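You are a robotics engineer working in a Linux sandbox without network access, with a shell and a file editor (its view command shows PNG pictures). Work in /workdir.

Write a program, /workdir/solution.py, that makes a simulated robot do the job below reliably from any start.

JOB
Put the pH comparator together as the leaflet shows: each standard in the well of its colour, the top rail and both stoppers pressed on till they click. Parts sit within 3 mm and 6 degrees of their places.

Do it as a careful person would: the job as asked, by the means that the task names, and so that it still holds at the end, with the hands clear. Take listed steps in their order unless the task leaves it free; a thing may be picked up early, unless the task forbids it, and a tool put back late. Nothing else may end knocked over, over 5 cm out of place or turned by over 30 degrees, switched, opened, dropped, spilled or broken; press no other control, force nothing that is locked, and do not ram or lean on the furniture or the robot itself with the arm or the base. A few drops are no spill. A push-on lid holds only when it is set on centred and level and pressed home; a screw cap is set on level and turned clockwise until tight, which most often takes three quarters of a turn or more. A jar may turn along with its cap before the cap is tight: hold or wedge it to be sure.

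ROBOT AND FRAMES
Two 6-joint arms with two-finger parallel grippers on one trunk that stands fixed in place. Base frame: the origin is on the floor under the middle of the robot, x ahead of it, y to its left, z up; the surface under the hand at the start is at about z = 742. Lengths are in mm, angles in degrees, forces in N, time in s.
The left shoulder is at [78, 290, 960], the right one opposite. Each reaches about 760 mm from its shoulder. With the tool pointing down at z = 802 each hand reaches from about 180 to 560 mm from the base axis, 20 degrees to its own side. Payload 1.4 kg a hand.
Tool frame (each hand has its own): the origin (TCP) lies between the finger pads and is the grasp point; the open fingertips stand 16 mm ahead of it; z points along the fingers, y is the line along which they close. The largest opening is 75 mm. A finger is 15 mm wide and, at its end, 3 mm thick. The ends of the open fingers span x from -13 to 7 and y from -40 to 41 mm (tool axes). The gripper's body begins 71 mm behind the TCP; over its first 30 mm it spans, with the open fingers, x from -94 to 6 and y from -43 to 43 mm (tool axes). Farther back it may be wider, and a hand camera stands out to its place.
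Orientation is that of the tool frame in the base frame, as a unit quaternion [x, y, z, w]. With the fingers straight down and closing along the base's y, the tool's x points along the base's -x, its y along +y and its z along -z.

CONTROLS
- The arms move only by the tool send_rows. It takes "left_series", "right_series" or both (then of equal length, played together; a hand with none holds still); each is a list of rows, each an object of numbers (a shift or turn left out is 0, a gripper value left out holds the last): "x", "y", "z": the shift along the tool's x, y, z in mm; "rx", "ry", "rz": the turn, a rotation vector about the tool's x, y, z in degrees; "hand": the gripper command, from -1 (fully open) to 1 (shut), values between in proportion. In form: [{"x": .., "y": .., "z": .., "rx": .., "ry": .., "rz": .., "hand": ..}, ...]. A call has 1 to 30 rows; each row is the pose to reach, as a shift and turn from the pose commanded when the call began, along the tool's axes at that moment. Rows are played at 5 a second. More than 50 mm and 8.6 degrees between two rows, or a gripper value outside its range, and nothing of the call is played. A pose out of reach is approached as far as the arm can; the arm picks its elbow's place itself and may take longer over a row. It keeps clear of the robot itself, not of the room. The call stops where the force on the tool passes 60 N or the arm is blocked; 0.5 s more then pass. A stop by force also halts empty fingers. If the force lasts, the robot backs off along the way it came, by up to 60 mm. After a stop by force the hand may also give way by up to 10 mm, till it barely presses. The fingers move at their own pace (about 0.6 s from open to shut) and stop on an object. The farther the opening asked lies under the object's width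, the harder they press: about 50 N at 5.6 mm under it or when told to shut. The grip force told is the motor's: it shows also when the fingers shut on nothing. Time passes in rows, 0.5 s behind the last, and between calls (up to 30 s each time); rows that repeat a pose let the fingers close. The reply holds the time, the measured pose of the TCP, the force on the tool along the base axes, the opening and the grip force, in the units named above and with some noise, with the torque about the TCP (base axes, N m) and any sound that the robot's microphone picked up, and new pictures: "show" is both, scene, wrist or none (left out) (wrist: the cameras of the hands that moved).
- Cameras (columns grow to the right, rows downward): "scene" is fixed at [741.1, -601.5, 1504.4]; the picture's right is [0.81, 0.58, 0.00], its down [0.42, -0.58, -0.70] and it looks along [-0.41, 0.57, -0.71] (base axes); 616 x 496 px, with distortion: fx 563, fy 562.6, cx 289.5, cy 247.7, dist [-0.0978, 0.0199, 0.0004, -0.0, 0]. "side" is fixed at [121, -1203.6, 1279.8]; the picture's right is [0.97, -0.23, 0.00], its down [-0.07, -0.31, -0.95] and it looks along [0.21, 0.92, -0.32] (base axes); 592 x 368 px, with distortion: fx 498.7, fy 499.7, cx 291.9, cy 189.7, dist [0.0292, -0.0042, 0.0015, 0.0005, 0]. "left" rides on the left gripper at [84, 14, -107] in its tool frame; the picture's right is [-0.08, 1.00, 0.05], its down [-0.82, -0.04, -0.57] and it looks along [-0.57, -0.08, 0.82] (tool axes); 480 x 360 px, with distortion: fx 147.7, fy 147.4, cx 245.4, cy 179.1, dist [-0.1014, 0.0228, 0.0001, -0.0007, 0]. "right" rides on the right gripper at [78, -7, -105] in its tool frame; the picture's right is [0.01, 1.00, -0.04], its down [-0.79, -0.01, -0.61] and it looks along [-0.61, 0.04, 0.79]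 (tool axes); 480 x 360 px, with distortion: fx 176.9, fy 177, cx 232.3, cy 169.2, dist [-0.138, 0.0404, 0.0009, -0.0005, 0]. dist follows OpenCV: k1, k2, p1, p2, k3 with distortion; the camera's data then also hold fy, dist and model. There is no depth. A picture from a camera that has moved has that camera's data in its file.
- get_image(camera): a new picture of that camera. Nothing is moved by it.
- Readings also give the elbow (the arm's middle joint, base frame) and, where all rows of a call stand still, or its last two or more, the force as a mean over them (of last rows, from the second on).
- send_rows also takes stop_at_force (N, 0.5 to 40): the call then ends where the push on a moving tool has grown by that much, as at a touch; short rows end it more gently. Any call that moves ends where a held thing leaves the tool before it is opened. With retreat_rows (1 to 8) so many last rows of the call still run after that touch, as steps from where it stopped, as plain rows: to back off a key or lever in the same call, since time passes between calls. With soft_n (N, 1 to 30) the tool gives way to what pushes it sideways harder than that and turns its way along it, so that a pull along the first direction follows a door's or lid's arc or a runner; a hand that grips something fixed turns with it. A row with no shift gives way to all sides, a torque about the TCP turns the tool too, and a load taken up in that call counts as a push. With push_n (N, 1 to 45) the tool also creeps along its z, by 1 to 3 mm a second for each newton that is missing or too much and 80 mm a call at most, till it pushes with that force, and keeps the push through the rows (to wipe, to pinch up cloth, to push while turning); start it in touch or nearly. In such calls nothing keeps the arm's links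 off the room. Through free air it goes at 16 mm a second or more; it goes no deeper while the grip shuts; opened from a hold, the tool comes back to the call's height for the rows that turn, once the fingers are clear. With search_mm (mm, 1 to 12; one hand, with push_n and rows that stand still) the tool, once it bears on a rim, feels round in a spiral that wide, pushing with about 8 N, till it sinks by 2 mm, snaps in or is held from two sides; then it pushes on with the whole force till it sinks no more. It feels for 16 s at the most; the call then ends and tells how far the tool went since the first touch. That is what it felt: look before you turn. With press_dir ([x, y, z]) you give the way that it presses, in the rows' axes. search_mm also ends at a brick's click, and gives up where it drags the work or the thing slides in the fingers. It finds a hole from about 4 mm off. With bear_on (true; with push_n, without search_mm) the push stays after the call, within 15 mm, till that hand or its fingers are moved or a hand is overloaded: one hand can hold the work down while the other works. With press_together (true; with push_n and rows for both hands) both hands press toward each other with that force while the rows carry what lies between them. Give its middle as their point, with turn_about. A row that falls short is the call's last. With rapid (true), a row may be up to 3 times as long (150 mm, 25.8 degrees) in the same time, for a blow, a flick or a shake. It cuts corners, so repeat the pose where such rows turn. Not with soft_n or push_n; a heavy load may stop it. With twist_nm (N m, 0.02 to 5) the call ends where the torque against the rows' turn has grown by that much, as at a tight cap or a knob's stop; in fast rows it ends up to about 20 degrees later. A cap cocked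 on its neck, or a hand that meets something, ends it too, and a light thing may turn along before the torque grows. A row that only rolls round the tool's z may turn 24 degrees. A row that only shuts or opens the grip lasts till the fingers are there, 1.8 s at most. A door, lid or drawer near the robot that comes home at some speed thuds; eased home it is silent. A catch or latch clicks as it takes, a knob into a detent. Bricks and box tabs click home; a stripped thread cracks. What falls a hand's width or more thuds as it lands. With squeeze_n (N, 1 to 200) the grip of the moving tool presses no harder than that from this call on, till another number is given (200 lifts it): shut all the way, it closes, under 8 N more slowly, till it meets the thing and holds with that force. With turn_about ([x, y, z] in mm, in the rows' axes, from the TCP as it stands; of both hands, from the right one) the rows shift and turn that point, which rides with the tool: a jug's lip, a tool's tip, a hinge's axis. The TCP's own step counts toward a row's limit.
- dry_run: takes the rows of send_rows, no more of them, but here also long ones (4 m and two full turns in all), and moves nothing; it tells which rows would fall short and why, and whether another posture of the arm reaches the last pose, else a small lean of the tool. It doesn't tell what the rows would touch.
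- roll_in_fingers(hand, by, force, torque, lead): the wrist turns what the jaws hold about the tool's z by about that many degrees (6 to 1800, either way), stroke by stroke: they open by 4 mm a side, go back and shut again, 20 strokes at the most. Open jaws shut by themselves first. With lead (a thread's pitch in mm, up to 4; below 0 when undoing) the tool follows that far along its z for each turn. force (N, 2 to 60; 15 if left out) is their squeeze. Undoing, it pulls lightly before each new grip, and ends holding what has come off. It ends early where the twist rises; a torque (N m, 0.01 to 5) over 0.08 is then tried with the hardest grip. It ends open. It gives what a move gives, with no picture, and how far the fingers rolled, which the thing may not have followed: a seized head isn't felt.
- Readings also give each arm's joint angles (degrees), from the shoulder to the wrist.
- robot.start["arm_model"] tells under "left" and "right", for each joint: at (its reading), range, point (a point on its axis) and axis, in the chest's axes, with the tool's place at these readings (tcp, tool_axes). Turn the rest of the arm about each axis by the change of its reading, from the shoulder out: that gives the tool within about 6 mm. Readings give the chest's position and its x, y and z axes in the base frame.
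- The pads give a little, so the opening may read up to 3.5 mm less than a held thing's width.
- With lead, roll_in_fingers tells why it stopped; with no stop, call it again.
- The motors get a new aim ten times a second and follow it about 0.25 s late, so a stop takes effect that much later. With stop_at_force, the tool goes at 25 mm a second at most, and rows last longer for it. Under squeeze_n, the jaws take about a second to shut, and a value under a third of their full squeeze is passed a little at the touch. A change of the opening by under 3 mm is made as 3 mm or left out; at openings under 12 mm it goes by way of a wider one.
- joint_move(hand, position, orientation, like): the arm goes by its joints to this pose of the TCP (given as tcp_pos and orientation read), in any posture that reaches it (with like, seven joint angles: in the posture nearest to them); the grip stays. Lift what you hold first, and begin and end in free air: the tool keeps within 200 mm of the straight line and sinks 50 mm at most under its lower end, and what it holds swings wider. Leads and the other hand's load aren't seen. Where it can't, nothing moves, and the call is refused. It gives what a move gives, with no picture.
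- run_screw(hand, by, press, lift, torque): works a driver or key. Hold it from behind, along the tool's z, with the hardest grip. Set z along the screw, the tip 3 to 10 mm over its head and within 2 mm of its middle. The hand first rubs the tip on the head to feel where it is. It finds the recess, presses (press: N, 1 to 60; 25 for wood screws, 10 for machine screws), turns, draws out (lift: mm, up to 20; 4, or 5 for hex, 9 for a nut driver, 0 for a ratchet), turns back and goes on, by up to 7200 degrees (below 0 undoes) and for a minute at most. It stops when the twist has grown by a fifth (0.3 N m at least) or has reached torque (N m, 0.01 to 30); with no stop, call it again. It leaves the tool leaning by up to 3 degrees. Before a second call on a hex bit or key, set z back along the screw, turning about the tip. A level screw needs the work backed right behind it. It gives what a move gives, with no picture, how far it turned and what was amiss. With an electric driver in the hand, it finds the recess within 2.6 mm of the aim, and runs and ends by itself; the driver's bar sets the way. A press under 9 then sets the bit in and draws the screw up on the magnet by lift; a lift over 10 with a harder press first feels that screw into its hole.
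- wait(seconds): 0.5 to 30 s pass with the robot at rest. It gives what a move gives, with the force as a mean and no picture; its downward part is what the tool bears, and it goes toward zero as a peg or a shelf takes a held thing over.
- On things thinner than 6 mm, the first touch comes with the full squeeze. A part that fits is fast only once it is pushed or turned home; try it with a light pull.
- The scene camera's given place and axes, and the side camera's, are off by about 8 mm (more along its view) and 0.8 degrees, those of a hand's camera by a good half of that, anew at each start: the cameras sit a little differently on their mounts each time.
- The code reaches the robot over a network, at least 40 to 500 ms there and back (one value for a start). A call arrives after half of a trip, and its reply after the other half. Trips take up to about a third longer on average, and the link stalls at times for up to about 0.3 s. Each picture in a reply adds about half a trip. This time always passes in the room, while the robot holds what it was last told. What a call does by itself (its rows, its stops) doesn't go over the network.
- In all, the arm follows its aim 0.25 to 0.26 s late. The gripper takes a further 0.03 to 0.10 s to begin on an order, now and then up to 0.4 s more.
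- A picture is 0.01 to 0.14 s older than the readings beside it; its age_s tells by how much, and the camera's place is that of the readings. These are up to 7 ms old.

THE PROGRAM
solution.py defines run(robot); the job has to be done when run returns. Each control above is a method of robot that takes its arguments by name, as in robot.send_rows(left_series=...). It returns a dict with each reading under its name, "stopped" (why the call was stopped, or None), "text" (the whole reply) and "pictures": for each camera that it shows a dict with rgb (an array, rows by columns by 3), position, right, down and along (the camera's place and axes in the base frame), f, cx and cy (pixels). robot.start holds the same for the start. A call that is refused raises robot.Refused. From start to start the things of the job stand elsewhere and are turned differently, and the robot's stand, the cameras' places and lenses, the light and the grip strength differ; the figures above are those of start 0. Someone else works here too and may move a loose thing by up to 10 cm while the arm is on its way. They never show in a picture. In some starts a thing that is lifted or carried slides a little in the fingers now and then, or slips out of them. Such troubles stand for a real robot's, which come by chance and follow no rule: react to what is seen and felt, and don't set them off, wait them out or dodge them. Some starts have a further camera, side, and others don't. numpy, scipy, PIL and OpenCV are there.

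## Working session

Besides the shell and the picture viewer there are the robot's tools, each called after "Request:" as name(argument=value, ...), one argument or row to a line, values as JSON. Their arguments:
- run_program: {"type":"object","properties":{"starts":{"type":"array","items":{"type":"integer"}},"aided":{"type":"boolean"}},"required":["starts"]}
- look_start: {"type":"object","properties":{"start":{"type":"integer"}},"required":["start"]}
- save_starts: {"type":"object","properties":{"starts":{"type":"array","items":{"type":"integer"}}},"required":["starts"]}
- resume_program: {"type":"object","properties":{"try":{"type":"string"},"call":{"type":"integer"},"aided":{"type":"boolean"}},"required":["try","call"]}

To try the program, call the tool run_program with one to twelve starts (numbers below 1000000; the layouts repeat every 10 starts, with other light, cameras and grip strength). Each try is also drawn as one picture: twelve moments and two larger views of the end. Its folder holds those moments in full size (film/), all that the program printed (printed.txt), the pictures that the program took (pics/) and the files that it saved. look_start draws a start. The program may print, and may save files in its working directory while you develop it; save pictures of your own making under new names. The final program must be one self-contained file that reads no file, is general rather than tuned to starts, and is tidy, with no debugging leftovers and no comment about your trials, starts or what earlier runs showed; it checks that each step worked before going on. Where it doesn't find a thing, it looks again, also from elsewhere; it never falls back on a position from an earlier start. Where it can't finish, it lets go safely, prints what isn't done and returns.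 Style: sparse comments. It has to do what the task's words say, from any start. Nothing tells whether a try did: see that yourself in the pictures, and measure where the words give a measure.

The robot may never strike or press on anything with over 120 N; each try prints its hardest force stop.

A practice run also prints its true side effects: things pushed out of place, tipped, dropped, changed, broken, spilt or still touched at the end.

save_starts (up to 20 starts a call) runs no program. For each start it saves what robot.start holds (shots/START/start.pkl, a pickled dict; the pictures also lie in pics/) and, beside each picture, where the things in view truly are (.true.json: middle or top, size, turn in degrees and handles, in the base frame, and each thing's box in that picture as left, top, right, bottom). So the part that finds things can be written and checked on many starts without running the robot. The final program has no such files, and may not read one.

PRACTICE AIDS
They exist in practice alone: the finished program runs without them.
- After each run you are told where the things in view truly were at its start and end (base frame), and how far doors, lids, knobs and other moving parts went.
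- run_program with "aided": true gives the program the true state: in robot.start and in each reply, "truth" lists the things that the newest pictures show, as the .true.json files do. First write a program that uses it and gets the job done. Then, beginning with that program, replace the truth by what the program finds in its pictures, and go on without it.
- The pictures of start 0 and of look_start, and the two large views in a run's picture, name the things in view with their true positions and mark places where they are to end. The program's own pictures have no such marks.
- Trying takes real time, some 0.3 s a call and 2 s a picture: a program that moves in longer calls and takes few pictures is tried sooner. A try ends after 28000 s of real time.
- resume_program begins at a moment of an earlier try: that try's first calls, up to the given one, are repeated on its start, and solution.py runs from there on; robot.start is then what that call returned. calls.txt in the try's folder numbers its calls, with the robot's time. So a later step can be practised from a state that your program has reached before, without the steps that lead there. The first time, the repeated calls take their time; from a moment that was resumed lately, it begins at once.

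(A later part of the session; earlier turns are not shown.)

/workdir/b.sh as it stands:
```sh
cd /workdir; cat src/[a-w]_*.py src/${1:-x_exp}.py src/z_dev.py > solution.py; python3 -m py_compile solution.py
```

```bash
cd /workdir && cat src/d_arm.py
```

```text
# ---------------------------------------------------------------- arms

JOINTS = [0, 1, 3, 4, 5, 6]
TRUNK = Box(-200, 148, -417, 417, -180, -85)
HULL = [(60, 0, -150), (75, 0, -110), (-44, 38, -60), (-44, -38, -60)]


class Linkage:
    """Closed-form kinematics of one arm in the base frame, for single poses or stacks of them."""

    def __init__(self, model, chest):
        self.rest, self.limits = np.array(model["at"])[JOINTS], np.array(model["range"])[JOINTS].T
        P, A = np.array(model["point"])[JOINTS] + chest, np.array(model["axis"])[JOINTS]
        R = Rotation.from_matrix(np.transpose(model["tool_axes"])).as_matrix()
        self.chest, self.foot, self.swing = chest, P[0], heading(P[3] - P[0])
        out = about(2, self.swing)[:, 0]
        wrist = P[4] + A[4] * ((P[5] - P[4]) @ A[4])
        self.wrist = (wrist - model["tcp"] - chest) @ R
        self.links = np.diff([(p - P[0]) @ (out + 1j * UP) for p in (*P[:4], wrist)])
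        self.sign = np.sign([A[0, 2], *(A[1:4] @ np.cross(UP, out)), A[4] @ out, -A[5] @ R[:, 2]])
        self.bend = self.wrist_angles(self.swing, R)
        self.limits[0, 2] = self.rest[2] - np.angle(self.links[1] / self.links[2], deg=True) + 7

    @staticmethod
    def wrist_angles(swing, R):
        M = about(2, -swing) @ R @ DOWN
        return np.degrees(np.stack([np.arctan2(M[..., 0, 2], M[..., 2, 2]), -np.arcsin(np.clip(M[..., 1, 2], -1, 1)),
                                    np.arctan2(M[..., 1, 0], M[..., 1, 1])], -1))

    def chain(self, q, stretch=0):
        """Upper arm, forearm and wrist link as complex numbers, outward + i * up."""
        d = (q - self.rest) * self.sign
        return self.links[1:] * (1 + stretch / abs(self.links[1:])) * np.exp(-1j * np.radians(np.cumsum(d[..., 1:4], -1)))

    def forward(self, q, stretch=0):
        d = (q - self.rest) * self.sign
        w = self.links[0] + self.chain(q, stretch).sum(-1)
        Z = about(2, self.swing + d[..., 0])
        R = (Z @ about(1, self.bend[0] + d[..., 1:4].sum(-1)) @ about(0, self.bend[1] + d[..., 4])
             @ about(2, self.bend[2] + d[..., 5]) @ DOWN)
        return pose(self.foot + Z[..., 0] * w.real[..., None] + UP * w.imag[..., None] - R @ self.wrist, R)

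    def inverse(self, T, stretch=0):
        upper, fore, last = self.links[1:] * (1 + stretch / abs(self.links[1:]))
        w = T[..., :3, 3] + T[..., :3, :3] @ self.wrist - self.foot
        bend = wrap(self.wrist_angles(heading(w), T[..., :3, :3]) - self.bend)
        z = np.hypot(w[..., 0], w[..., 1]) + 1j * w[..., 2] - self.links[0] - last * np.exp(-1j * np.radians(bend[..., 0]))
        cosine = (abs(z) ** 2 + abs(upper) ** 2 - abs(fore) ** 2) / (2 * abs(z) * abs(upper))
        elbow = z / abs(z) * abs(upper) * np.exp(1j * np.arccos(np.clip(cosine, -1, 1)))
        a, b = -np.angle(elbow / upper, deg=True), -np.angle((z - elbow) / fore, deg=True)
        d = np.stack([heading(w) - self.swing, a, b - a, bend[..., 0] - b, bend[..., 1], bend[..., 2]], -1)
        return self.rest + d * self.sign

    def loads(self, q):
        """Rough gravity torques on the joints, N m."""
        upper, fore, last = np.moveaxis(self.chain(q).real, -1, 0) / 1000
        lean = -0.4 * np.sin(np.radians(self.bend[1] + (q[..., 4] - self.rest[4]) * self.sign[4]))
        return np.stack([0 * last, 30 * upper + 19 * fore + 19 * last, 19 * (fore + last), 19 * last, lean, 0 * last], -1) * self.sign

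    def room(self, q):
        """Degrees left to the nearest joint limit; fewer near full stretch, the trunk or the shoulder."""
        X = apply(self.forward(q), HULL)
        free = np.minimum(TRUNK.distance(X - self.chest) - 55, norm(X - self.foot - 60 * UP, axis=-1) - 108)
        return np.minimum(np.minimum((q - self.limits[0]) * [1, 1, 0.4, 1, 1, 1], self.limits[1] - q).min(-1), free.min(-1) / 3)


# An arm's unknowns: joint zeros, backlash, sag, link lengths, camera mount, stand and the kit's scale.
ZERO, PLAY, SAG, STRETCH, MOUNT, STAND, SCALE = np.s_[0:6, 6:12, 12:18, 18:21, 21:27, 27:33, 33]
GUESS = np.r_[[0] * 6, 0.17, 0.1, 0.05, 0.05, 0.1, 0.08, 0, 0.08, 0, 0.5, 0.85, 0, [0] * 13, 1.0, 0, 1.02]
DOUBT = np.r_[2, 2, 2, 3, 3, 3, [0.06] * 6, 0.01, 0.07, 0.12, 0.3, 0.4, 0.01, [1.2] * 3, [4] * 3, [0.5] * 3,
              20, 20, 15, 0.5, 0.6, 3, 0.05]
JITTER = np.diag(np.square([0.5, 0.5, 0.5, 0.14, 0.14, 0.14]))
# How far each joint trails its command, in degrees: by itself, and more for each N m that it bears.
DRAG, LOAD_DRAG = np.array([[0.42, 0.47, 0.68, 0.8, 0.86, 0.8], [0, 0.12, 0.05, 0, 1.15, 0]])
# How far each joint gives to a N m, and the share of the arm's weight that the motors leave unborne.
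GIVE, DROOP = np.degrees(1 / np.array([80, 80, 80, 10, 10, 10])), 0.045
ROW_KEYS = ("x", "y", "z", "rx", "ry", "rz")


class Arm:
    """One arm: a self-calibrating model of where it truly is, and moves that allow for joint friction."""

    def __init__(self, robot, side):
        self.robot, self.side = robot, side
        self.linkage = Linkage(robot.start["arm_model"][side], np.array(robot.start["chest position"]))
        self.x, self.spread, self.sightings = GUESS.copy(), np.diag(DOUBT ** 2), []
        self.kit = pose()
        self.trim, self.lag = np.zeros(6), np.zeros(6)
        self.held = self.grip = None
        self.snapped, self.shunned = False, []
        self.read(robot.start)
        self.command, self.synced = self.reading, False
        self.bracket = inv(self.reading) @ View(robot.start["pictures"][side]).T

    def read(self, reply):
        def get(key):
            return np.array(reply[f"{self.side}_{key}"], float)

        told = pose(get("tcp_pos"), Rotation.from_quat(get("orientation")).as_matrix())
        q = get("joint angles")[JOINTS]
        r, A = jacobian(lambda x: np.r_[(x - q) / 0.04, offset(self.linkage.forward(x), told) / 0.08], q)
        self.q = q - np.linalg.lstsq(A, r, rcond=None)[0]
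        self.reading = self.linkage.forward(self.q)
        self.gap, self.force, self.reply = float(get("finger_gap")), get("wrist_force"), reply
        self.snapped |= any(row.startswith("heard") and ("snap" in row or "click" in row) for row in reply["text"].splitlines())

    def call(self, control, **arguments):
        try:
            self.read(getattr(self.robot, control)(**arguments))
            hitch = self.reply["stopped"] or "out of reach" * ("out of reach" in self.reply["text"])
        except self.robot.Refused as refusal:
            hitch = str(refusal)
        if hitch:
            self.command, self.synced = self.reading, False
        if self.held:
            self.held.T = self.tool @ self.grip
            if not self.clasps(self.held):
                self.held, hitch = None, "the part slipped out"
        if hitch:
            raise Setback(f"{self.side} hand: {hitch}")

    def tool_at(self, q, lag, x):
        true = q + x[ZERO] - x[PLAY] * lag + x[SAG] * self.linkage.loads(q)
        T = inv(nudged(self.kit, x[STAND])) @ self.linkage.forward(true, x[STRETCH])
        T[..., :3, 3] /= x[SCALE]
        return T

    def camera_on_tool(self, x):
        T = nudged(self.bracket, x[MOUNT])
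        T[:3, 3] /= x[SCALE]
        return T

    @property
    def tool(self):
        return self.tool_at(self.q, self.lag, self.x)

    @property
    def foot(self):
        return apply(inv(nudged(self.kit, self.x[STAND])), self.linkage.foot) / self.x[SCALE]

    def joints_for(self, T):
        T = nudged(self.kit, self.x[STAND]) @ pose(T[..., :3, 3] * self.x[SCALE], T[..., :3, :3])
        q = self.linkage.inverse(T, self.x[STRETCH]) - self.x[ZERO]
        return q - self.x[SAG] * self.linkage.loads(q - self.x[SAG] * self.linkage.loads(q))

    def room(self, T):
        return self.linkage.room(self.joints_for(T))

    # -- seeing

    def hand_mask(self, view):
        mask, back = np.zeros_like(view.mask), inv(nudged(self.bracket, self.x[MOUNT]))

        def fill(points, grow):
            u = view.lens(apply(back, points))[:, None] + grow * circle(0, 1, 8)[:, :2]
            cv2.fillConvexPoly(mask, cv2.convexHull(u.reshape(-1, 2).round().astype(np.int32)), 255)

        for side, k in itertools.product((-1, 1), range(len(FINGER) - 1)):
            fill([(x, side * (self.gap / 2 + t), z) for z, x0, x1, thick in FINGER[k:k + 2]
                  for x in (x0, x1) for t in (0, thick)], 2.5 + 1.5 * k)
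        fill(grid((-90, 10), np.linspace(-47, 47, 5), (-62, -101)).T, 9)
        fill(grid((-70, -15), (-30, 30), (-100, -130, -150)).T, 9)
        return mask

    def predict(self, q, lag, T):
        """How far camera pose T is from the model's, and the model's derivative by its unknowns."""
        r, A = jacobian(lambda x: offset(T, self.tool_at(q, lag, x) @ self.camera_on_tool(x)), self.x, 1e-4)
        return r, -A

    def look(self, block, parts):
        """Take a picture, find the camera's pose from block and board, and learn from it."""
        view = View(self.robot.get_image(camera=self.side)["pictures"][self.side])
        view.mask = self.hand_mask(view)
        view.T = guess = self.tool @ self.camera_on_tool(self.x)
        A = self.predict(self.q, self.lag, guess)[1]
        spread = A @ self.spread @ A.T + JITTER
        seen = locate_camera(view, spread, block, parts, len(self.sightings) < 8)
        if seen:
            soften = inv(np.eye(6) + seen[0] @ JITTER)
            self.learn((self.q, self.lag, guess, soften @ seen[0], soften @ seen[1]))
        view.tool = view.T @ inv(self.camera_on_tool(self.x))
        view.error = offset(view.tool, self.tool)
        return view

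    def learn(self, sighting):
        self.sightings.append(sighting)
        anew = len(self.sightings) <= 12
        for _ in range(3 if anew else 1):
            H = np.diag(DOUBT ** -2.0) if anew else inv(self.spread)
            b = H @ (GUESS - self.x) * anew
            for q, lag, T, info, pull in self.sightings if anew else [sighting]:
                r, A = self.predict(q, lag, T)
                H, b = H + A.T @ info @ A, b + A.T @ (info @ r + pull)
            self.spread = inv(H)
            self.x = self.x + self.spread @ b

    # -- moving

    def send(self, commands, gap=None):
        """Play joint commands as rows. Rows count from the last commanded pose, so that is tracked."""
        commands = np.clip(commands, self.linkage.limits[0] + 1, self.linkage.limits[1] - 1)
        poses = [self.command]
        for T in self.linkage.forward(commands):
            last, d = poses[-1], offset(T, poses[-1])
            n = 1 + int(max(norm(d[:3]) / 48, norm(d[3:]) / 8.3))
            poses += [nudged(last, d * (k + 1) / n) for k in range(n)]
        hand = {} if gap is None else {"hand": float(np.clip(1 - gap / 37.5, -1, 1))}
        for first in range(1, len(poses), 30):
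            steps = [offset(inv(self.command) @ T, pose()) for T in poses[first:first + 30]]
            steps = [np.r_[s[:3].round(1), s[3:].round(2)] for s in steps]
            rows = [dict(zip(ROW_KEYS, map(float, s)), **hand) for s in steps]
            self.command = self.command @ nudged(pose(), steps[-1])
            self.call("send_rows", **{self.side + "_series": rows})
            trail = self.linkage.inverse(self.command) - self.q
            self.lag = np.where(abs(trail) > 0.5 * self.drag(self.q), np.sign(trail), self.lag)

    def drag(self, q):
        return DRAG + LOAD_DRAG * abs(self.linkage.loads(q))

    def sync(self, q=None):
        """Give an absolute command, after which the commanded pose is known exactly."""
        q = np.clip(self.q if q is None else q, self.linkage.limits[0] + 3, self.linkage.limits[1] - 3)
        T = self.linkage.forward(q)
        p, quat = T[:3, 3].round(1), Rotation.from_matrix(T[:3, :3]).as_quat().round(3)
        self.command, self.synced = pose(p, Rotation.from_quat(quat).as_matrix()), True
        self.call("joint_move", hand=self.side, position=p.tolist(), orientation=quat.tolist(), like=np.insert(q, 2, 0).tolist())

    def within_limits(self, q):
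        if (q < self.linkage.limits[0] + 1).any() or (q > self.linkage.limits[1] - 1).any():
            raise Setback(f"the {self.side} hand can't get there")
        return q

    def lead(self, path, way, gap=None):
        """Take the joints along path, commanding each ahead by its drag in the way that it turns."""
        ahead = way * (self.drag(path) + self.x[PLAY]) - DROOP * GIVE * self.linkage.loads(path)
        self.send(np.pad(path + ahead + self.trim, ((0, 2), (0, 0)), "edge"), gap)

    def follow(self, path, gap=None):
        way, last = np.zeros_like(path), self.q - self.x[PLAY] * self.lag
        for k, q in enumerate(path):
            way[k] = np.sign(q - last) * (abs(q - last) > 0.06)
            last = np.where(way[k], q, last)
        for k in range(len(path) - 2, -1, -1):
            way[k] = np.where(way[k], way[k], way[k + 1])
        for k in range(len(path)):
            way[k] = np.where(way[k], way[k], way[k - 1] if k else self.lag)
        self.lead(path, way, gap)

    def arc(self, A, B, pace):
        """Joint path from tool pose A to B that sweeps round the arm's foot; pace is units a row."""
        a, b = A[:3, 3] - self.foot, B[:3, 3] - self.foot
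        sweep = wrap(heading(b) - heading(a))
        b, twist = about(2, -sweep) @ b, offset(pose(R=about(2, -sweep) @ B[:3, :3]), A)[3:]
        qa, qb = self.joints_for(A), self.within_limits(self.joints_for(B))
        n = int(max(norm(B[:3, 3] - A[:3, 3]), 6 * (norm(twist) + abs(sweep)), 6 * abs(qb - qa)[5]) / pace * 1.5) + 2
        t = np.arange(1, n + 1) / n
        t = t * t * (3 - 2 * t)
        T = self.tool_at(qa + t[:, None] * (qb - qa), 0, self.x)
        p = self.foot + (about(2, sweep * t) @ (a + t[:, None] * (b - a))[..., None])[..., 0]
        for share in (1, 0.5, 0):
            path = self.joints_for(shifted(T, share * (p - T[:, :3, 3])))
            if self.linkage.room(path).min() > min(2, self.linkage.room(qa), self.linkage.room(qb)) - 0.5:
                break
        return path

    def move(self, *goals, pace=35, gap=None):
        stops = [self.tool, *goals]
        self.follow(np.concatenate([self.arc(A, B, pace) for A, B in zip(stops, goals)]), gap)

    def shift(self, d, pace):
        self.move(shifted(self.tool, d), pace=pace)

    def levers(self, q, point):
        """How a point of the tool's frame moves with each joint, units a degree."""
        return jacobian(lambda q: apply(self.tool_at(q, 0, self.x), point), q)[1]

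    def settle(self, T, points, tolerance, most=np.inf):
        """Come down on pose T until these points of the tool's frame are within tolerance of their places.

        Small corrections make the joints stick and jump, so each try lifts off and brings all of them in sliding.
        False if a try misses by more than most: then something is in the way.
        """
        q = self.within_limits(self.joints_for(T))
        J = self.levers(q, np.mean(points, axis=0))
        back = np.r_[1, 1.8 * np.sign(J[2, 1:3]), 0, 0, 1.4]
        back[3:5] = np.clip(np.linalg.solve(J[:2, 3:5], -J[:2] @ back), -6, 6)
        for k in range(9):
            self.lead(q + np.outer((1, 1, 1, 1, 0.75, 0.5, 0.25, 0), back), np.outer([1] * 3 + [-1] * 5, np.sign(back)))
            miss = norm((apply(T, points) - apply(self.tool, points)) * [1, 1, 0.6], axis=1).max()
            print(round(miss, 1), end=' ')  # DBG
            if miss > most or self.snapped:
                return False
            if miss < tolerance * (1 + 0.1 * k):
                break
            self.trim = np.clip(self.trim + (q - self.q + self.x[PLAY] * self.lag) / min(k + 1.5, 3), -2, 2)
        return miss < 3 * tolerance

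    def press(self, point, most):
        """Bear straight down with a point of the tool, harder and harder until something snaps, then ease off."""
        start = last = self.linkage.inverse(self.command)
        height = apply(self.tool, point)[2]
        for force in range(4, most + 1, 4):
            command = start - GIVE * force * np.degrees(self.levers(self.q, point)[2]) / 1000
            self.send(np.pad(np.linspace(last, command, 4)[1:], ((0, 1), (0, 0)), "edge"))
            print('   ', self.force, apply(self.tool, point).round(1), self.snapped)  # DBG
            last = command
            if self.snapped or apply(self.tool, point)[2] < height - 7 - force / 5:
                break
        self.send(np.linspace(last, start, 5)[1:])

    def fingers(self, gap):
        self.call("send_rows", **{self.side + "_series": [{"hand": float(np.clip(1 - gap / 37.5, -1, 1))}] * 2})

    def clasps(self, part):
        half = part.half_width(self.grip[1])
        return abs(self.gap + 0.6 - 2 * half * self.x[SCALE]) < 1.2 + 0.1 * half

    def hang(self, T):
        """How far the hand and its load reach below the tool's origin."""
        X = hand_points(self, self.gap)
        if self.held:
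            X = np.r_[X, apply(self.grip, self.held.corners)]
        return T[2, 3] - apply(T, X)[:, 2].min()

    def above(self, T, height):
        """T raised till the hand and its load clear a height, and drawn in as far as the arm's reach asks."""
        T = shifted(T, UP * max(0, height + self.hang(T) - T[2, 3]))
        inward = (self.foot - T[:3, 3]) * [1, 1, 0]
        T = shifted(T, np.outer(range(0, 80, 3), inward / norm(inward)))
        return T[np.minimum(self.joints_for(T)[:, 2] - self.linkage.limits[0, 2], 8).argmax()]

    def rise(self):
        """Go straight up out of whatever the hand is in, and on over the top of everything."""
        high = self.above(self.tool, SAFE_Z)
        climb = high[2, 3] - self.tool[2, 3]
        if climb > 8:
            steps = [self.above(self.tool, SAFE_Z - d) for d in np.linspace(climb, 0, int(climb / 8) + 2)[1:]]
            self.follow(self.joints_for(np.array(steps)))

    def travel(self, T, gap=None):
        """Go to T over the top of everything."""
        self.rise()
        if not self.synced:
            self.sync()
        self.trim = np.zeros(6)
        self.move(self.above(T, SAFE_Z), T, gap=gap)

    def park(self):
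        """Draw back to the arm's own side, high over the bench."""
        side = np.sign(self.linkage.foot[1])
        self.sync(self.linkage.inverse(pose(self.linkage.foot + [190, 170 * side, 50], aim(40 * side))))

    def viewpoints(self, target, heights, rolls=(0,), sides=(0,)):
        """Reachable tool poses whose camera has target in the free part of its picture."""
        yaw, pitch, roll, ahead, side, height = grid(range(-100, 101, 20), (-20, -10, 0, 15, 30, 45), rolls,
                                                     (2, 10, 18), sides, heights)
        R = aim(heading(target - self.foot) + yaw, pitch, roll)
        ray = (R @ about(1, -ahead) @ about(0, side))[:, :, 2]
        eye = target + ray * ((height - target[2]) / np.minimum(ray[:, 2], -0.1))[:, None]
        T = pose(eye - R @ self.camera_on_tool(self.x)[:3, 3], R)
        good = (self.room(T) > 6) & (T[:, 2, 3] > SAFE_Z + 16) & (norm(T[:, :2, 3] - self.foot[:2], axis=1) > 190)
        return T[good], eye[good], np.c_[yaw, pitch, ahead][good]
```

```bash
cd /workdir && cat src/e_plan.py src/z_dev.py src/x_exp.py; cat o.sh st.py
```

```text
# ---------------------------------------------------------------- planning

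# For each kind: the height that the fingers reach down from, and how deep under it they may pinch.
PINCHES = {"screen": (56, (12,)), "standard": (57, (7, 9.5)), "rail": (20.2, (5.5,)), "cell": (48.3, (7, 10)),
           "stopper": (18.5, (5.3,)), "bottle": (36.6, (6.5,))}


class Spot:
    """A place for a part on the block or the board, at some depth under the opening that leads to it.

    entries are the poses, in the spot's frame, in which the part may be let go; rest is the one that it then takes.
    """

    def __init__(self, base, local, depth, entries, rest=np.eye(4)):
        self.base, self.local, self.depth, self.entries, self.rest = base, local, depth, entries.reshape(-1, 4, 4), rest
        self.over = max(OVER_Z - local[2, 3], depth + 14)

    @property
    def T(self):
        return self.base.T @ self.local


def turns(part):
    """The turns that leave a part as it is."""
    return pose(R=about(2, np.arange(0, 360, 10 if part.round else 180)))


def tipped(part, *angles):
    """The part's poses when tipped over the lower edge of its body, to all sides."""
    edge = np.array([(np.sign(a) * part.solids[0].hi[0], 0, part.solids[0].lo[2]) for a in angles])
    return turns(part)[:, None] @ pose(edge, about(1, angles)) @ pose(-edge)


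def hand_points(arm, gap):
    points = []
    for z in (16, 11, 5, -1, -7, -15, -25, -35, -45, -53, -60):
        x0, x1, thick = (np.interp(-z, -FINGER[:, 0], FINGER[:, k]) for k in (1, 2, 3))
        ys = np.outer((-1, 1), (gap / 2, gap / 2 + thick)).ravel()
        points.append(grid(np.linspace(x0, x1, 2 + int((x1 - x0) / 9)), ys, (z,)).T)
    points += [grid(np.linspace(-94, 7, 8), np.linspace(-45, 45, 7), (-65,)).T, grid((-94, 7), (-45, 0, 45), (-101,)).T,
               grid((-75, -13), (-30, 30), (-140, -200)).T, grid((25, 45), (-12, 12), (-100,)).T,
               grid(*[(-15, 0, 15)] * 3).T + arm.bracket[:3, 3] + [6, 0, -6]]
    return np.concatenate(points) / arm.x[SCALE]


def clearance(X, things):
    """For each set of points, the least distance to the things, the bench and the leaflet behind it."""
    d = np.minimum(X[..., 2] - TABLE_Z, 0.85 * (165 + 0.6 * X[..., 2] - X[..., 0]))
    low = X[..., 2] < SAFE_Z + 10
    if low.any():
        P = X[low]
        middle, span = P.mean(0), norm(P - P.mean(0), axis=1).max() + 20
        d[low] = np.min([d[low], BOARD.distance(P)] + [t.distance(P) for t in things if t.distance(middle) < span], axis=0)
    return d.min(-1)


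def pinching(point, R, depth):
    """Tool poses that have a point between the pads, depth behind their tips."""
    return pose(point - (R @ np.c_[2 - 0.364 * depth, 0 * depth, 16 - depth][..., None])[..., 0], R)


def grips(part):
    """Tables of tool poses on the part, with a price for each column; a column is one hold, turned round with the part."""
    (top, depths), alongs = PINCHES[part.kind], (0,) if part.round else range(-90, 91, 15)
    if tilt(part.T) < 30:
        pitch, depth, along = grid((-20, -10, 0, 8, 15, 21, 27, 33, 39, 45, 50), depths, alongs)
        holds = pinching(np.c_[0 * along, along, top - depth], aim(90, pitch), depth)
        return [(part.T @ turns(part)[:, None] @ holds, ((pitch - 15) / 15) ** 2 + 0.3 * (max(depths) - depth) + (along / 30) ** 2)]
    lying, tables = bool(tilt(part.T) < 140), []
    level = about(2, heading(part.T[:3, 2])) @ about(1, (tilt(part.T) - 90) * lying)
    across = [top - depths[0]] + [top / 2, top / 4] * (top > 30), range(0, 360, 180 if lying else 30)
    endwise = [part.height - part.half_width(UP)], (90, 270)
    for zs, yaws in [across] * bool(part.round) + [endwise] * lying:
        yaw, pitch, along, z = grid(yaws, (-42, -38, -33, -20, -10, 0, 10, 20, 30, 38, 43, 47), alongs, zs)
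        s, c = np.sin(np.radians(pitch)), np.cos(np.radians(pitch))
        depth = np.minimum((part.radius - 2 - 4 * abs(s)) / (c + 0.364 * s), 5)
        T = pinching(apply(part.T, np.c_[0 * z, along, z]), level @ aim(yaw, pitch), depth)
        tables.append((T[None], (pitch / 30) ** 2 + (along / 30) ** 2 + (zs[0] - z) / 8))
    return tables


def stance_costs(arm, T, shifts, radius, margin, things):
    """What tool poses cost with the fingers margin clear of a radius. They must stay in reach when shifted."""
    q = arm.joints_for(T)
    room = np.min([arm.linkage.room(q)] + [arm.room(shifted(T, d)) + 1.5 for d in shifts], axis=0)
    ok, cost = room > 3, np.full(room.shape, np.inf)
    free = clearance(apply(T[ok], hand_points(arm, 2 * (radius + margin))), things)
    tight = 30 / np.clip(free, 1e-3, margin + 3) ** 2 + 15 / margin ** 2
    cost[ok] = np.where(free > 0.8, tight + (8 / room[ok]) ** 2 + (q[ok][:, 5] / 90) ** 2, np.inf)
    return cost + sum(25 * np.exp(-(norm(q - bad, axis=-1) / 15) ** 2) for bad in arm.shunned)


def takings(arm, T, half, things):
    """For each column of tool poses: the cost, pose and opening of its best one."""
    margins = (3, 5, 8)
    cost = np.concatenate([stance_costs(arm, T, [OVER_Z * UP], half, margin, things) for margin in margins])
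    k, i = np.divmod(cost.argmin(0), len(T))
    return cost.min(0), T[i, np.arange(len(i))], 2 * (half + np.take(margins, k)) * arm.x[SCALE]


def easy_to_take(arms, part, things):
    return any((takings(arm, table, part.half_width((inv(part.T) @ table[0, 0])[:, 1]), things)[0] + price).min() < 18
               for arm, (table, price) in itertools.product(arms, grips(part)))


def landings(arm, part, spot, holds, things):
    """For each hold: the cost of bringing the part to a spot, and the entry that suits best."""
    lean = abs(tilt(spot.entries) - tilt(spot.rest))[:, None]
    # A bar that enters leaning is let go at the opening and pushed upright.
    leaning = (lean[..., None] > 1) * (spot.depth > 0 and not part.round)
    height = leaning * (spot.depth - 3)
    P = shifted(spot.T @ spot.entries[:, None], height * UP)
    shifts = [(spot.over - height) * UP, leaning * (UP - P[..., :3, 2]) * (part.height - 8) + 15 * UP]
    cost = stance_costs(arm, P @ holds, shifts, part.half_width(holds[0, :, 1]), 3, things) + 6 * (lean > 1) + lean / 3
    cost[:, (spot.depth > 0) & (abs(holds[:, 2, 1]) > 0.5)] = np.inf
    return cost.min(0), spot.entries[cost.argmin(0)]


def best_poke(arms, point, things, shifts=()):
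    """The cheapest way to bring shut fingertips to a point: arm and tool pose."""
    yaw, pitch = grid(range(-180, 180, 10), range(5, 54, 3))
    T = pose(point - aim(yaw, pitch) @ TIP, aim(yaw, pitch))
    cost = np.array([stance_costs(arm, T, [25 * UP, *shifts], -5, 5, things) + (pitch / 12) ** 2 for arm in arms])
    if cost.min() == np.inf:
        raise Setback("no hand reaches the place to press")
    k, i = divmod(cost.argmin(), len(T))
    return arms[k], T[i]


def best_carry(arms, part, spots, things):
    """For each spot, the cheapest way for one of the arms to take the part there: cost, arm, tool pose, opening."""
    ways = [(np.inf, None, None, None)] * len(spots)
    for arm, (table, price) in itertools.product(arms, grips(part)):
        holds = inv(part.T) @ table[0]
        cost, T, gap = takings(arm, table, part.half_width(holds[0, :, 1]), things)
        ok = np.flatnonzero(cost < np.inf)
        for n, spot in enumerate(spots if len(ok) else ()):
            total = (cost + price)[ok] + landings(arm, part, spot, holds[ok], things)[0]
            if total.min() < ways[n][0]:
                ways[n] = total.min(), arm, T[ok[total.argmin()]], gap[ok[total.argmin()]]
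    return ways


def open_places(things, room, count):
    """Places on the board with that much room round them, the first in reach of both arms, the rest far apart."""
    X = grid(range(-170, 90, 15), range(-270, 220, 15), (0,)).T
    X = X[np.min([thing.distance(X + 8 * UP) for thing in things], axis=0) > room]
    places, far = [], -norm(X - [-100, 0, 0], axis=1)
    for _ in range(min(count, len(X))):
        places.append(X[far.argmax()])
        far = norm(X[:, None] - places, axis=2).min(1) - 0.3 * norm(X - [-100, 0, 0], axis=1)
    return places


def standing_spots(part, block, things):
    """Places where a part can stand for a while."""
    if part.kind == "standard":
        spots = [Spot(block, pose((-40.3, y, 7.5)), 12.5, tipped(part, -8, 0, 8)) for y in (14.9, 74.8, -67.4)]
    elif part.kind == "screen":
        spots = [Spot(RACKS, pose((-156.8, y, 0)), 16, turns(part)) for y in (-245, -225, -265)]
    elif part.kind == "rail":
        spots = [Spot(RACKS, pose((x, y, 2.7)), 0, tipped(part, -44, -36, 0, 36, 44)) for x in (-133, -144) for y in (-5, 42)]
    else:
        spots = [Spot(RACKS, pose(p), 0, tipped(part, -8, 0, 8)) for p in open_places(things, 26, 10)]
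    spine = np.linspace(*part.feet, 30) + 12 * UP
    return [s for s in spots if all(t.distance(apply(s.T, spine)).min() > part.radius + 4 for t in things if t.kind in SHAPES)]


def lying_spots(part, things):
    """Places where a round part can lie with its foot away from the robot."""
    lies = [pose((part.radius + part.height / 2 * np.sin(np.radians(abs(a)))) * UP, about(1, a - 90)) @ pose(-part.height / 2 * UP)
            for a in (0, -12, 12)]
    return [Spot(RACKS, pose(p, about(2, yaw)), 0, lies @ turns(part)[::3, None], lies[0])
            for p in open_places(things, part.height / 2 + 10, 6 * part.round) for yaw in (-80, -40, 0, 40, 80)]


def route(arms, part, seat, things):
    """The cheapest way to a part's seat, if need be over spots where it is taken anew.

    Returns the whole cost and, for the first carry, the spot, arm, tool pose and opening.
    """
    goals = [(0, seat)]

    def cheapest(T):
        ways = best_carry(arms, part.at(T), [spot for _, spot in goals], things)
        return min(((cost + more, spot, *way) for (cost, *way), (more, spot) in zip(ways, goals)), key=lambda way: way[0])

    best = cheapest(part.T)
    for spots in standing_spots(part, seat.base, things), lying_spots(part, things) if tilt(part.T) > 30 else []:
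        if best[0] > 15 and spots:
            onward = [(cheapest(spot.T @ spot.rest)[0] + (3 if spot.base is seat.base else 12), spot) for spot in spots]
            goals += sorted((goal for goal in onward if goal[0] < best[0]), key=lambda goal: goal[0])[:12]
            best = cheapest(part.T)
    return best



DEV = {}
main = globals().get("main", run)


def run(robot):
    import pickle, traceback, time
    np.set_printoptions(suppress=True, precision=2, linewidth=220, legacy='1.25')
    for c in ("scene", "left", "right"):
        if c not in robot.start["pictures"]:
            o = robot.wait(seconds=0.5)
            robot.start.update({k: v for k, v in o.items() if k not in ("pictures", "truth")})
            robot.start["pictures"].update(robot.get_image(camera=c)["pictures"])
    log = [("start", {}, robot.start)]

    class Spy:
        start, Refused = robot.start, robot.Refused

        def __getattr__(self, name):
            def call(**k):
                o = getattr(robot, name)(**k)
                log.append((name, k, o))
                ex = [l for l in o['text'].split('\n') if l and not l.startswith(('left', 'right', 'chest', 'clock', 'stops so far', 'stopped'))]
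                if name != 'get_image' and (ex or o['stopped']): print('<<', len(log) - 1, name, (o['stopped'] or '')[:75], *ex, '>>')
                return o
            return call
    DEV['log'] = log
    views, moves = [], []
    look, send = Arm.look, Arm.send

    def spy_look(self, *a, **k):
        v = look(self, *a, **k)
        v.index = len(log) - 1
        views.append(dict(i=len(log) - 1, side=self.side, T=v.T, tool=v.tool, q=self.q, lag=self.lag, x=self.x, gap=self.gap, support=v.support, kit=self.kit, model=self.tool, bracket=self.bracket,
                          held=self.held and self.held.name, grip=self.grip, block=a[0].T, parts={p.name: p.T for p in a[1]}))
        return v

    def spy_send(self, commands, *a, **k):
        q0 = self.q
        o = send(self, commands, *a, **k)
        moves.append(dict(i=len(log) - 1, side=self.side, q0=q0, cmd=np.array(commands), q=self.q, loads=self.linkage.loads(self.q), synced=self.synced, tool=self.tool, force=self.force))
        return o
    Arm.look, Arm.send = spy_look, spy_send
    t0 = time.process_time()
    import contextlib
    with open('out.txt', 'w') as fh:
        try:
            with contextlib.redirect_stdout(fh):
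                main(Spy())
        except BaseException:
            fh.write(traceback.format_exc())
            print(traceback.format_exc()[-130:])
    print(DEV.get('summary', ''), end=' ')
    print('cpu', round(time.process_time() - t0), 'pics', len(views))
    pickle.dump(dict(log=log, views=views, moves=moves, notes=DEV.get('notes')), open("log.pkl", "wb"))

def main(robot):
    job = Job(robot); DEV['job'] = job
    job.prepare()
    for part in job.parts[8], job.parts[0]:
        spot = part.seat; home = part.T
        c, tg, arm, T, gap = route(job.arms, part, part.seat, job.others(part))
        print('\n', part.name, c, tg is spot)
        job.pick(arm, part, T, gap)
        entry = job.line_up(arm, spot)
        for k in range(10):
            view = job.in_hand(arm); a = Attempt(arm, spot, entry, view)
            if part.kind == 'rail' and not a.leaning:
                T = a.tool(pose(3 * UP)); a.poise(T, 0.8); ok = a.lower(spot.depth - 4.5, spot.depth - 2.5)
            else: ok = a.enter(*AIMS[0])
            print('OK' if ok else 'NO', end='')
            if arm.snapped: break
            arm.move(a.tool(pose(14 * UP)), pace=4)
        if not arm.snapped: job.put(arm, spot if part.kind == 'screen' else Spot(RACKS, home, 0, turns(part)))
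        else: arm.held = None; arm.fingers(30); arm.rise(); arm.snapped = False
    job.secure(part)
cat /workdir/runs/$1/out.txt | tr -s ' ' | sed 's/\[ /[/g; s/ \]/]/g; s/\. / /g; s/\.\]/]/g; s/-0 /0 /g' | grep -v '^ *$' | cut -c1-330
import sys,re,glob
for r in sys.argv[1:]:
  for f in sorted(glob.glob(f'runs/{r}*/out.txt')):
    t=open(f).read(); out=[]
    P=list(re.finditer(r'^(\w+) (screen|standard|rail|cell|stopper|bottle) (left|right) (\d+) (\d+)( relay)?',t,re.M))
    for a,b in zip(P,P[1:]+[None]):
        s=t[a.start():b and b.start()]; lean=re.search(r'lean (\d+)',s)
        out.append((a[1][:2] if a[2]=='standard' else a[2][:3].upper())+('~' if a[6] else '')+(f'/{lean[1]}' if lean and lean[1]!='0' else '')+':'+str(s.count(' at ['))+'!'*s.count('!!'))
    print(f.split('/')[1].replace('_start',' '),*out)
```

```bash
cd /workdir && sh b.sh x_full && mkdir -p dev/src_ctx6a && cp src/*.py dev/src_ctx6a/
```

```text
(no output)
```

Request:
run_program(
  starts=[20,22,23,24,27,21],
)

```text
start 20: the program ran to its end; ended at 1320 s after 556 calls; force stops 0; side effects: none; picture: runs/027_start20/film.png
truly, at the start (base frame, mm): green standard middle [468.0, 286.0, 780.0], turned -167.0 degrees; purple standard middle [301.0, 206.0, 780.0], turned 159.0 degrees; orange standard middle [352.0, 274.0, 780.0], turned -172.0 degrees; blue standard middle [295.0, 268.0, 780.0], turned -149.0 degrees; red standard middle [417.0, 218.0, 780.0], turned 113.0 degrees; teal standard middle [407.0, 254.0, 780.0], turned 72.0 degrees; yellow standard middle [359.0, 212.0, 780.0], turned 149.0 degrees; opal screen middle [332.0, -287.0, 779.0], turned -81.0 degrees; comparator cell middle [510.0, -260.0, 775.0], turned -117.0 degrees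; comparator cell middle [464.0, -303.0, 775.0], turned -138.0 degrees; indicator bottle middle [545.0, -316.0, 778.0], turned 158.0 degrees; top rail middle [342.0, -24.0, 764.0], turned -86.0 degrees; cell stopper middle [365.0, -193.0, 760.0], turned -65.0 degrees; cell stopper middle [382.0, -99.0, 760.0], turned 8.0 degrees; comparator block middle [472.0, -25.0, 785.0], turned -84.0 degrees; brown work board middle [446.0, -28.0, 755.0], turned -84.0 degrees
truly, at the end (base frame, mm): green standard middle [488.0, -24.0, 788.0], turned -162.0 degrees; purple standard middle [498.0, -116.0, 788.0], turned 90.0 degrees; orange standard middle [482.0, 38.0, 788.0], turned -133.0 degrees; blue standard middle [495.0, -85.0, 788.0], turned 141.0 degrees; red standard middle [479.0, 69.0, 788.0], turned 142.0 degrees; teal standard middle [492.0, -54.0, 788.0], turned 95.0 degrees; yellow standard middle [485.0, 7.0, 788.0], turned -162.0 degrees; opal screen middle [504.0, -21.0, 787.0], turned 96.0 degrees; comparator cell middle [445.0, -13.0, 783.0], turned -107.0 degrees; comparator cell middle [439.0, 49.0, 783.0], turned -98.0 degrees; indicator bottle middle [454.0, -98.0, 786.0], turned 177.0 degrees; top rail middle [488.0, -24.0, 821.0], turned -84.0 degrees; cell stopper middle [445.0, -13.0, 810.0], turned -65.0 degrees; cell stopper middle [439.0, 49.0, 810.0], turned 28.0 degrees
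DONE cpu 93 pics 109

start 22: the program ran to its end; ended at 1750 s after 700 calls; force stops 0; side effects: none; picture: runs/027_start22/film.png
truly, at the start (base frame, mm): green standard middle [553.0, 108.0, 766.0], turned 160.0 degrees; purple standard middle [452.0, 87.0, 766.0], turned 24.0 degrees; orange standard middle [503.0, 59.0, 766.0], turned -43.0 degrees; blue standard middle [510.0, 146.0, 766.0], turned -131.0 degrees; red standard middle [566.0, 144.0, 766.0], turned 142.0 degrees; teal standard middle [464.0, 126.0, 766.0], turned 79.0 degrees; yellow standard middle [608.0, 164.0, 766.0], turned -37.0 degrees; opal screen middle [436.0, -396.0, 766.0], turned 88.0 degrees; comparator cell middle [465.0, -494.0, 762.0], turned 161.0 degrees; comparator cell middle [416.0, -218.0, 762.0], turned -73.0 degrees; indicator bottle middle [550.0, -542.0, 757.0], turned 23.0 degrees; top rail middle [453.0, -158.0, 751.0], turned 88.0 degrees; cell stopper middle [537.0, -327.0, 747.0], turned -16.0 degrees; cell stopper middle [486.0, -244.0, 747.0], turned 77.0 degrees
truly, at the end (base frame, mm): green standard middle [602.0, -156.0, 774.0], turned 120.0 degrees; purple standard middle [599.0, -246.0, 774.0], turned -36.0 degrees; orange standard middle [604.0, -97.0, 774.0], turned -83.0 degrees; blue standard middle [600.0, -217.0, 774.0], turned 180.0 degrees; red standard middle [605.0, -67.0, 774.0], turned 112.0 degrees; teal standard middle [601.0, -186.0, 774.0], turned 28.0 degrees; yellow standard middle [603.0, -127.0, 774.0], turned -106.0 degrees; opal screen middle [617.0, -158.0, 773.0], turned -92.0 degrees; comparator cell middle [564.0, -80.0, 769.0], turned -150.0 degrees; comparator cell middle [562.0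, -141.0, 769.0], turned -72.0 degrees; indicator bottle middle [559.0, -223.0, 772.0], turned 53.0 degrees; top rail middle [601.0, -157.0, 806.0], turned 88.0 degrees; cell stopper middle [562.0, -141.0, 796.0], turned 95.0 degrees; cell stopper middle [564.0, -80.0, 796.0], turned 117.0 degrees
DONE cpu 123 pics 128

start 23: the program ran to its end; ended at 5509 s after 2257 calls; force stops 0; side effects: none; picture: runs/027_start23/film.png
truly, at the start (base frame, mm): green standard middle [438.0, 276.0, 782.0], turned 120.0 degrees; purple standard middle [562.0, 246.0, 782.0], turned -86.0 degrees; orange standard middle [558.0, 306.0, 782.0], turned -140.0 degrees; blue standard middle [604.0, 336.0, 782.0], turned 45.0 degrees; red standard middle [486.0, 323.0, 782.0], turned -20.0 degrees; teal standard middle [496.0, 266.0, 782.0], turned -31.0 degrees; yellow standard middle [451.0, 239.0, 782.0], turned 77.0 degrees; opal screen middle [490.0, -255.0, 781.0], turned 107.0 degrees; comparator cell middle [543.0, -324.0, 777.0], turned 74.0 degrees; comparator cell middle [440.0, -342.0, 770.0], turned 47.0 degrees; indicator bottle middle [630.0, -398.0, 773.0], turned 150.0 degrees; top rail middle [501.0, 215.0, 760.0], turned 6.0 degrees; cell stopper middle [526.0, -164.0, 762.0], turned 165.0 degrees; cell stopper middle [425.0, -122.0, 755.0], turned -49.0 degrees
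truly, at the end (base frame, mm): green standard middle [634.0, 46.0, 789.0], turned 150.0 degrees; purple standard middle [674.0, -33.0, 789.0], turned -114.0 degrees; orange standard middle [608.0, 99.0, 789.0], turned -120.0 degrees; blue standard middle [661.0, -7.0, 789.0], turned 60.0 degrees; red standard middle [595.0, 126.0, 789.0], turned 15.0 degrees; teal standard middle [647.0, 20.0, 789.0], turned -7.0 degrees; yellow standard middle [621.0, 73.0, 789.0], turned 107.0 degrees; opal screen middle [648.0, 52.0, 788.0], turned -63.0 degrees; comparator cell middle [544.0, -324.0, 777.0], turned 74.0 degrees; comparator cell middle [440.0, -342.0, 770.0], turned 47.0 degrees; indicator bottle middle [630.0, -398.0, 773.0], turned 150.0 degrees; top rail middle [635.0, 46.0, 822.0], turned -64.0 degrees; cell stopper middle [527.0, -164.0, 762.0], turned 165.0 degrees; cell stopper middle [425.0, -122.0, 755.0], turned -49.0 degrees
top rail middle cell cpu 355 pics 367

start 24: the program ran to its end; ended at 1393 s after 551 calls; force stops 0; side effects: none; picture: runs/027_start24/film.png
truly, at the start (base frame, mm): green standard middle [379.0, 254.0, 768.0], turned 15.0 degrees; purple standard middle [419.0, 327.0, 768.0], turned -93.0 degrees; orange standard middle [323.0, 240.0, 768.0], turned 67.0 degrees; blue standard middle [364.0, 314.0, 768.0], turned 87.0 degrees; red standard middle [251.0, 262.0, 768.0], turned 76.0 degrees; teal standard middle [268.0, 226.0, 768.0], turned 75.0 degrees; yellow standard middle [308.0, 300.0, 768.0], turned 163.0 degrees; opal screen middle [403.0, -250.0, 767.0], turned 100.0 degrees; comparator cell middle [369.0, -128.0, 763.0], turned 130.0 degrees; comparator cell middle [532.0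, -214.0, 763.0], turned 61.0 degrees; indicator bottle middle [591.0, -258.0, 766.0], turned -95.0 degrees; top rail middle [308.0, 72.0, 751.0], turned -68.0 degrees; cell stopper middle [408.0, -385.0, 740.0], turned -42.0 degrees; cell stopper middle [308.0, -151.0, 740.0], turned -133.0 degrees; brown work board middle [442.0, 20.0, 743.0], turned -76.0 degrees; comparator block middle [466.0, 26.0, 772.0], turned -76.0 degrees
truly, at the end (base frame, mm): green standard middle [482.0, 29.0, 775.0], turned 46.0 degrees; purple standard middle [506.0, -59.0, 775.0], turned -92.0 degrees; orange standard middle [467.0, 88.0, 775.0], turned 137.0 degrees; blue standard middle [498.0, -29.0, 775.0], turned 76.0 degrees; red standard middle [459.0, 117.0, 775.0], turned 176.0 degrees; teal standard middle [490.0, 0.0, 775.0], turned 5.0 degrees; yellow standard middle [474.0, 58.0, 775.0], turned 124.0 degrees; opal screen middle [497.0, 32.0, 774.0], turned 105.0 degrees; comparator cell middle [439.0, 33.0, 770.0], turned 111.0 degrees; comparator cell middle [423.0, 92.0, 770.0], turned 102.0 degrees; indicator bottle middle [461.0, -47.0, 773.0], turned -75.0 degrees; top rail middle [482.0, 29.0, 808.0], turned 105.0 degrees; cell stopper middle [423.0, 92.0, 797.0], turned 38.0 degrees; cell stopper middle [439.0, 33.0, 797.0], turned -65.0 degrees
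DONE cpu 165 pics 118

start 27: the program ran to its end; ended at 2279 s after 838 calls; force stops 0; side effects: none; picture: runs/027_start27/film.png
truly, at the start (base frame, mm): green standard middle [472.0, 45.0, 768.0], turned 61.0 degrees; purple standard middle [528.0, 38.0, 768.0], turned 63.0 degrees; orange standard middle [472.0, 135.0, 768.0], turned -129.0 degrees; blue standard middle [396.0, 71.0, 768.0], turned 177.0 degrees; red standard middle [423.0, 113.0, 768.0], turned 40.0 degrees; teal standard middle [592.0, 92.0, 768.0], turned 168.0 degrees; yellow standard middle [533.0, 127.0, 768.0], turned 70.0 degrees; opal screen middle [355.0, -434.0, 767.0], turned 83.0 degrees; comparator cell middle [376.0, -578.0, 756.0], turned 18.0 degrees; comparator cell middle [423.0, -366.0, 764.0], turned -118.0 degrees; indicator bottle middle [483.0, -545.0, 766.0], turned -101.0 degrees; top rail middle [416.0, -106.0, 752.0], turned -83.0 degrees; cell stopper middle [324.0, -269.0, 741.0], turned 39.0 degrees; cell stopper middle [308.0, -523.0, 748.0], turned -28.0 degrees; brown work board middle [503.0, -202.0, 744.0], turned -97.0 degrees; comparator block middle [528.0, -205.0, 773.0], turned -97.0 degrees
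truly, at the end (base frame, mm): green standard middle [554.0, -205.0, 776.0], turned 8.0 degrees; purple standard middle [539.0, -295.0, 776.0], turned 10.0 degrees; orange standard middle [565.0, -145.0, 776.0], turned -180.0 degrees; blue standard middle [544.0, -265.0, 776.0], turned 124.0 degrees; red standard middle [570.0, -116.0, 776.0], turned -3.0 degrees; teal standard middle [549.0, -235.0, 776.0], turned 115.0 degrees; yellow standard middle [560.0, -175.0, 776.0], turned 17.0 degrees; opal screen middle [570.0, -207.0, 775.0], turned -100.0 degrees; comparator cell middle [376.0, -578.0, 756.0], turned 18.0 degrees; comparator cell middle [528.0, -123.0, 771.0], turned -112.0 degrees; indicator bottle middle [483.0, -545.0, 766.0], turned -101.0 degrees; top rail middle [555.0, -206.0, 808.0], turned 80.0 degrees; cell stopper middle [517.0, -184.0, 761.0], turned 70.0 degrees; cell stopper middle [308.0, -523.0, 748.0], turned -28.0 degrees; brown work board middle [503.0, -202.0, 744.0], turned -97.0 degrees
middle stopper outer stopper cpu 660 pics 248

start 21: the program ran to its end; ended at 1924 s after 730 calls; force stops 0; side effects: none; picture: runs/027_start21/film.png
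truly, at the start (base frame, mm): green standard middle [527.0, 326.0, 770.0], turned -56.0 degrees; purple standard middle [563.0, 368.0, 770.0], turned 59.0 degrees; orange standard middle [464.0, 378.0, 770.0], turned 34.0 degrees; blue standard middle [519.0, 386.0, 770.0], turned -36.0 degrees; red standard middle [416.0, 311.0, 770.0], turned -153.0 degrees; teal standard middle [383.0, 365.0, 770.0], turned 88.0 degrees; yellow standard middle [472.0, 318.0, 770.0], turned -47.0 degrees; opal screen middle [482.0, -166.0, 769.0], turned 98.0 degrees; comparator cell middle [452.0, -141.0, 765.0], turned 152.0 degrees; comparator cell middle [546.0, -194.0, 765.0], turned 168.0 degrees; indicator bottle middle [604.0, -293.0, 761.0], turned 162.0 degrees; top rail middle [419.0, 170.0, 751.0], turned 108.0 degrees; cell stopper middle [674.0, -158.0, 750.0], turned -10.0 degrees; cell stopper middle [544.0, -299.0, 743.0], turned -167.0 degrees
truly, at the end (base frame, mm): green standard middle [605.0, 95.0, 777.0], turned -47.0 degrees; purple standard middle [617.0, 6.0, 777.0], turned 57.0 degrees; orange standard middle [596.0, 154.0, 777.0], turned 34.0 degrees; blue standard middle [613.0, 36.0, 777.0], turned -36.0 degrees; red standard middle [594.0, 184.0, 778.0], turned -134.0 degrees; teal standard middle [609.0, 65.0, 777.0], turned 49.0 degrees; yellow standard middle [601.0, 124.0, 777.0], turned -37.0 degrees; opal screen middle [620.0, 96.0, 776.0], turned 98.0 degrees; comparator cell middle [563.0, 104.0, 773.0], turned -177.0 degrees; comparator cell middle [566.0, 171.0, 777.0], turned -150.0 degrees; indicator bottle middle [604.0, -293.0, 761.0], turned 162.0 degrees; top rail middle [605.0, 95.0, 809.0], turned 98.0 degrees; cell stopper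 middle [563.0, 104.0, 799.0], turned 20.0 degrees; cell stopper middle [482.0, 105.0, 751.0], turned -73.0 degrees
outer stopper indicator bottle cpu 308 pics 177
```

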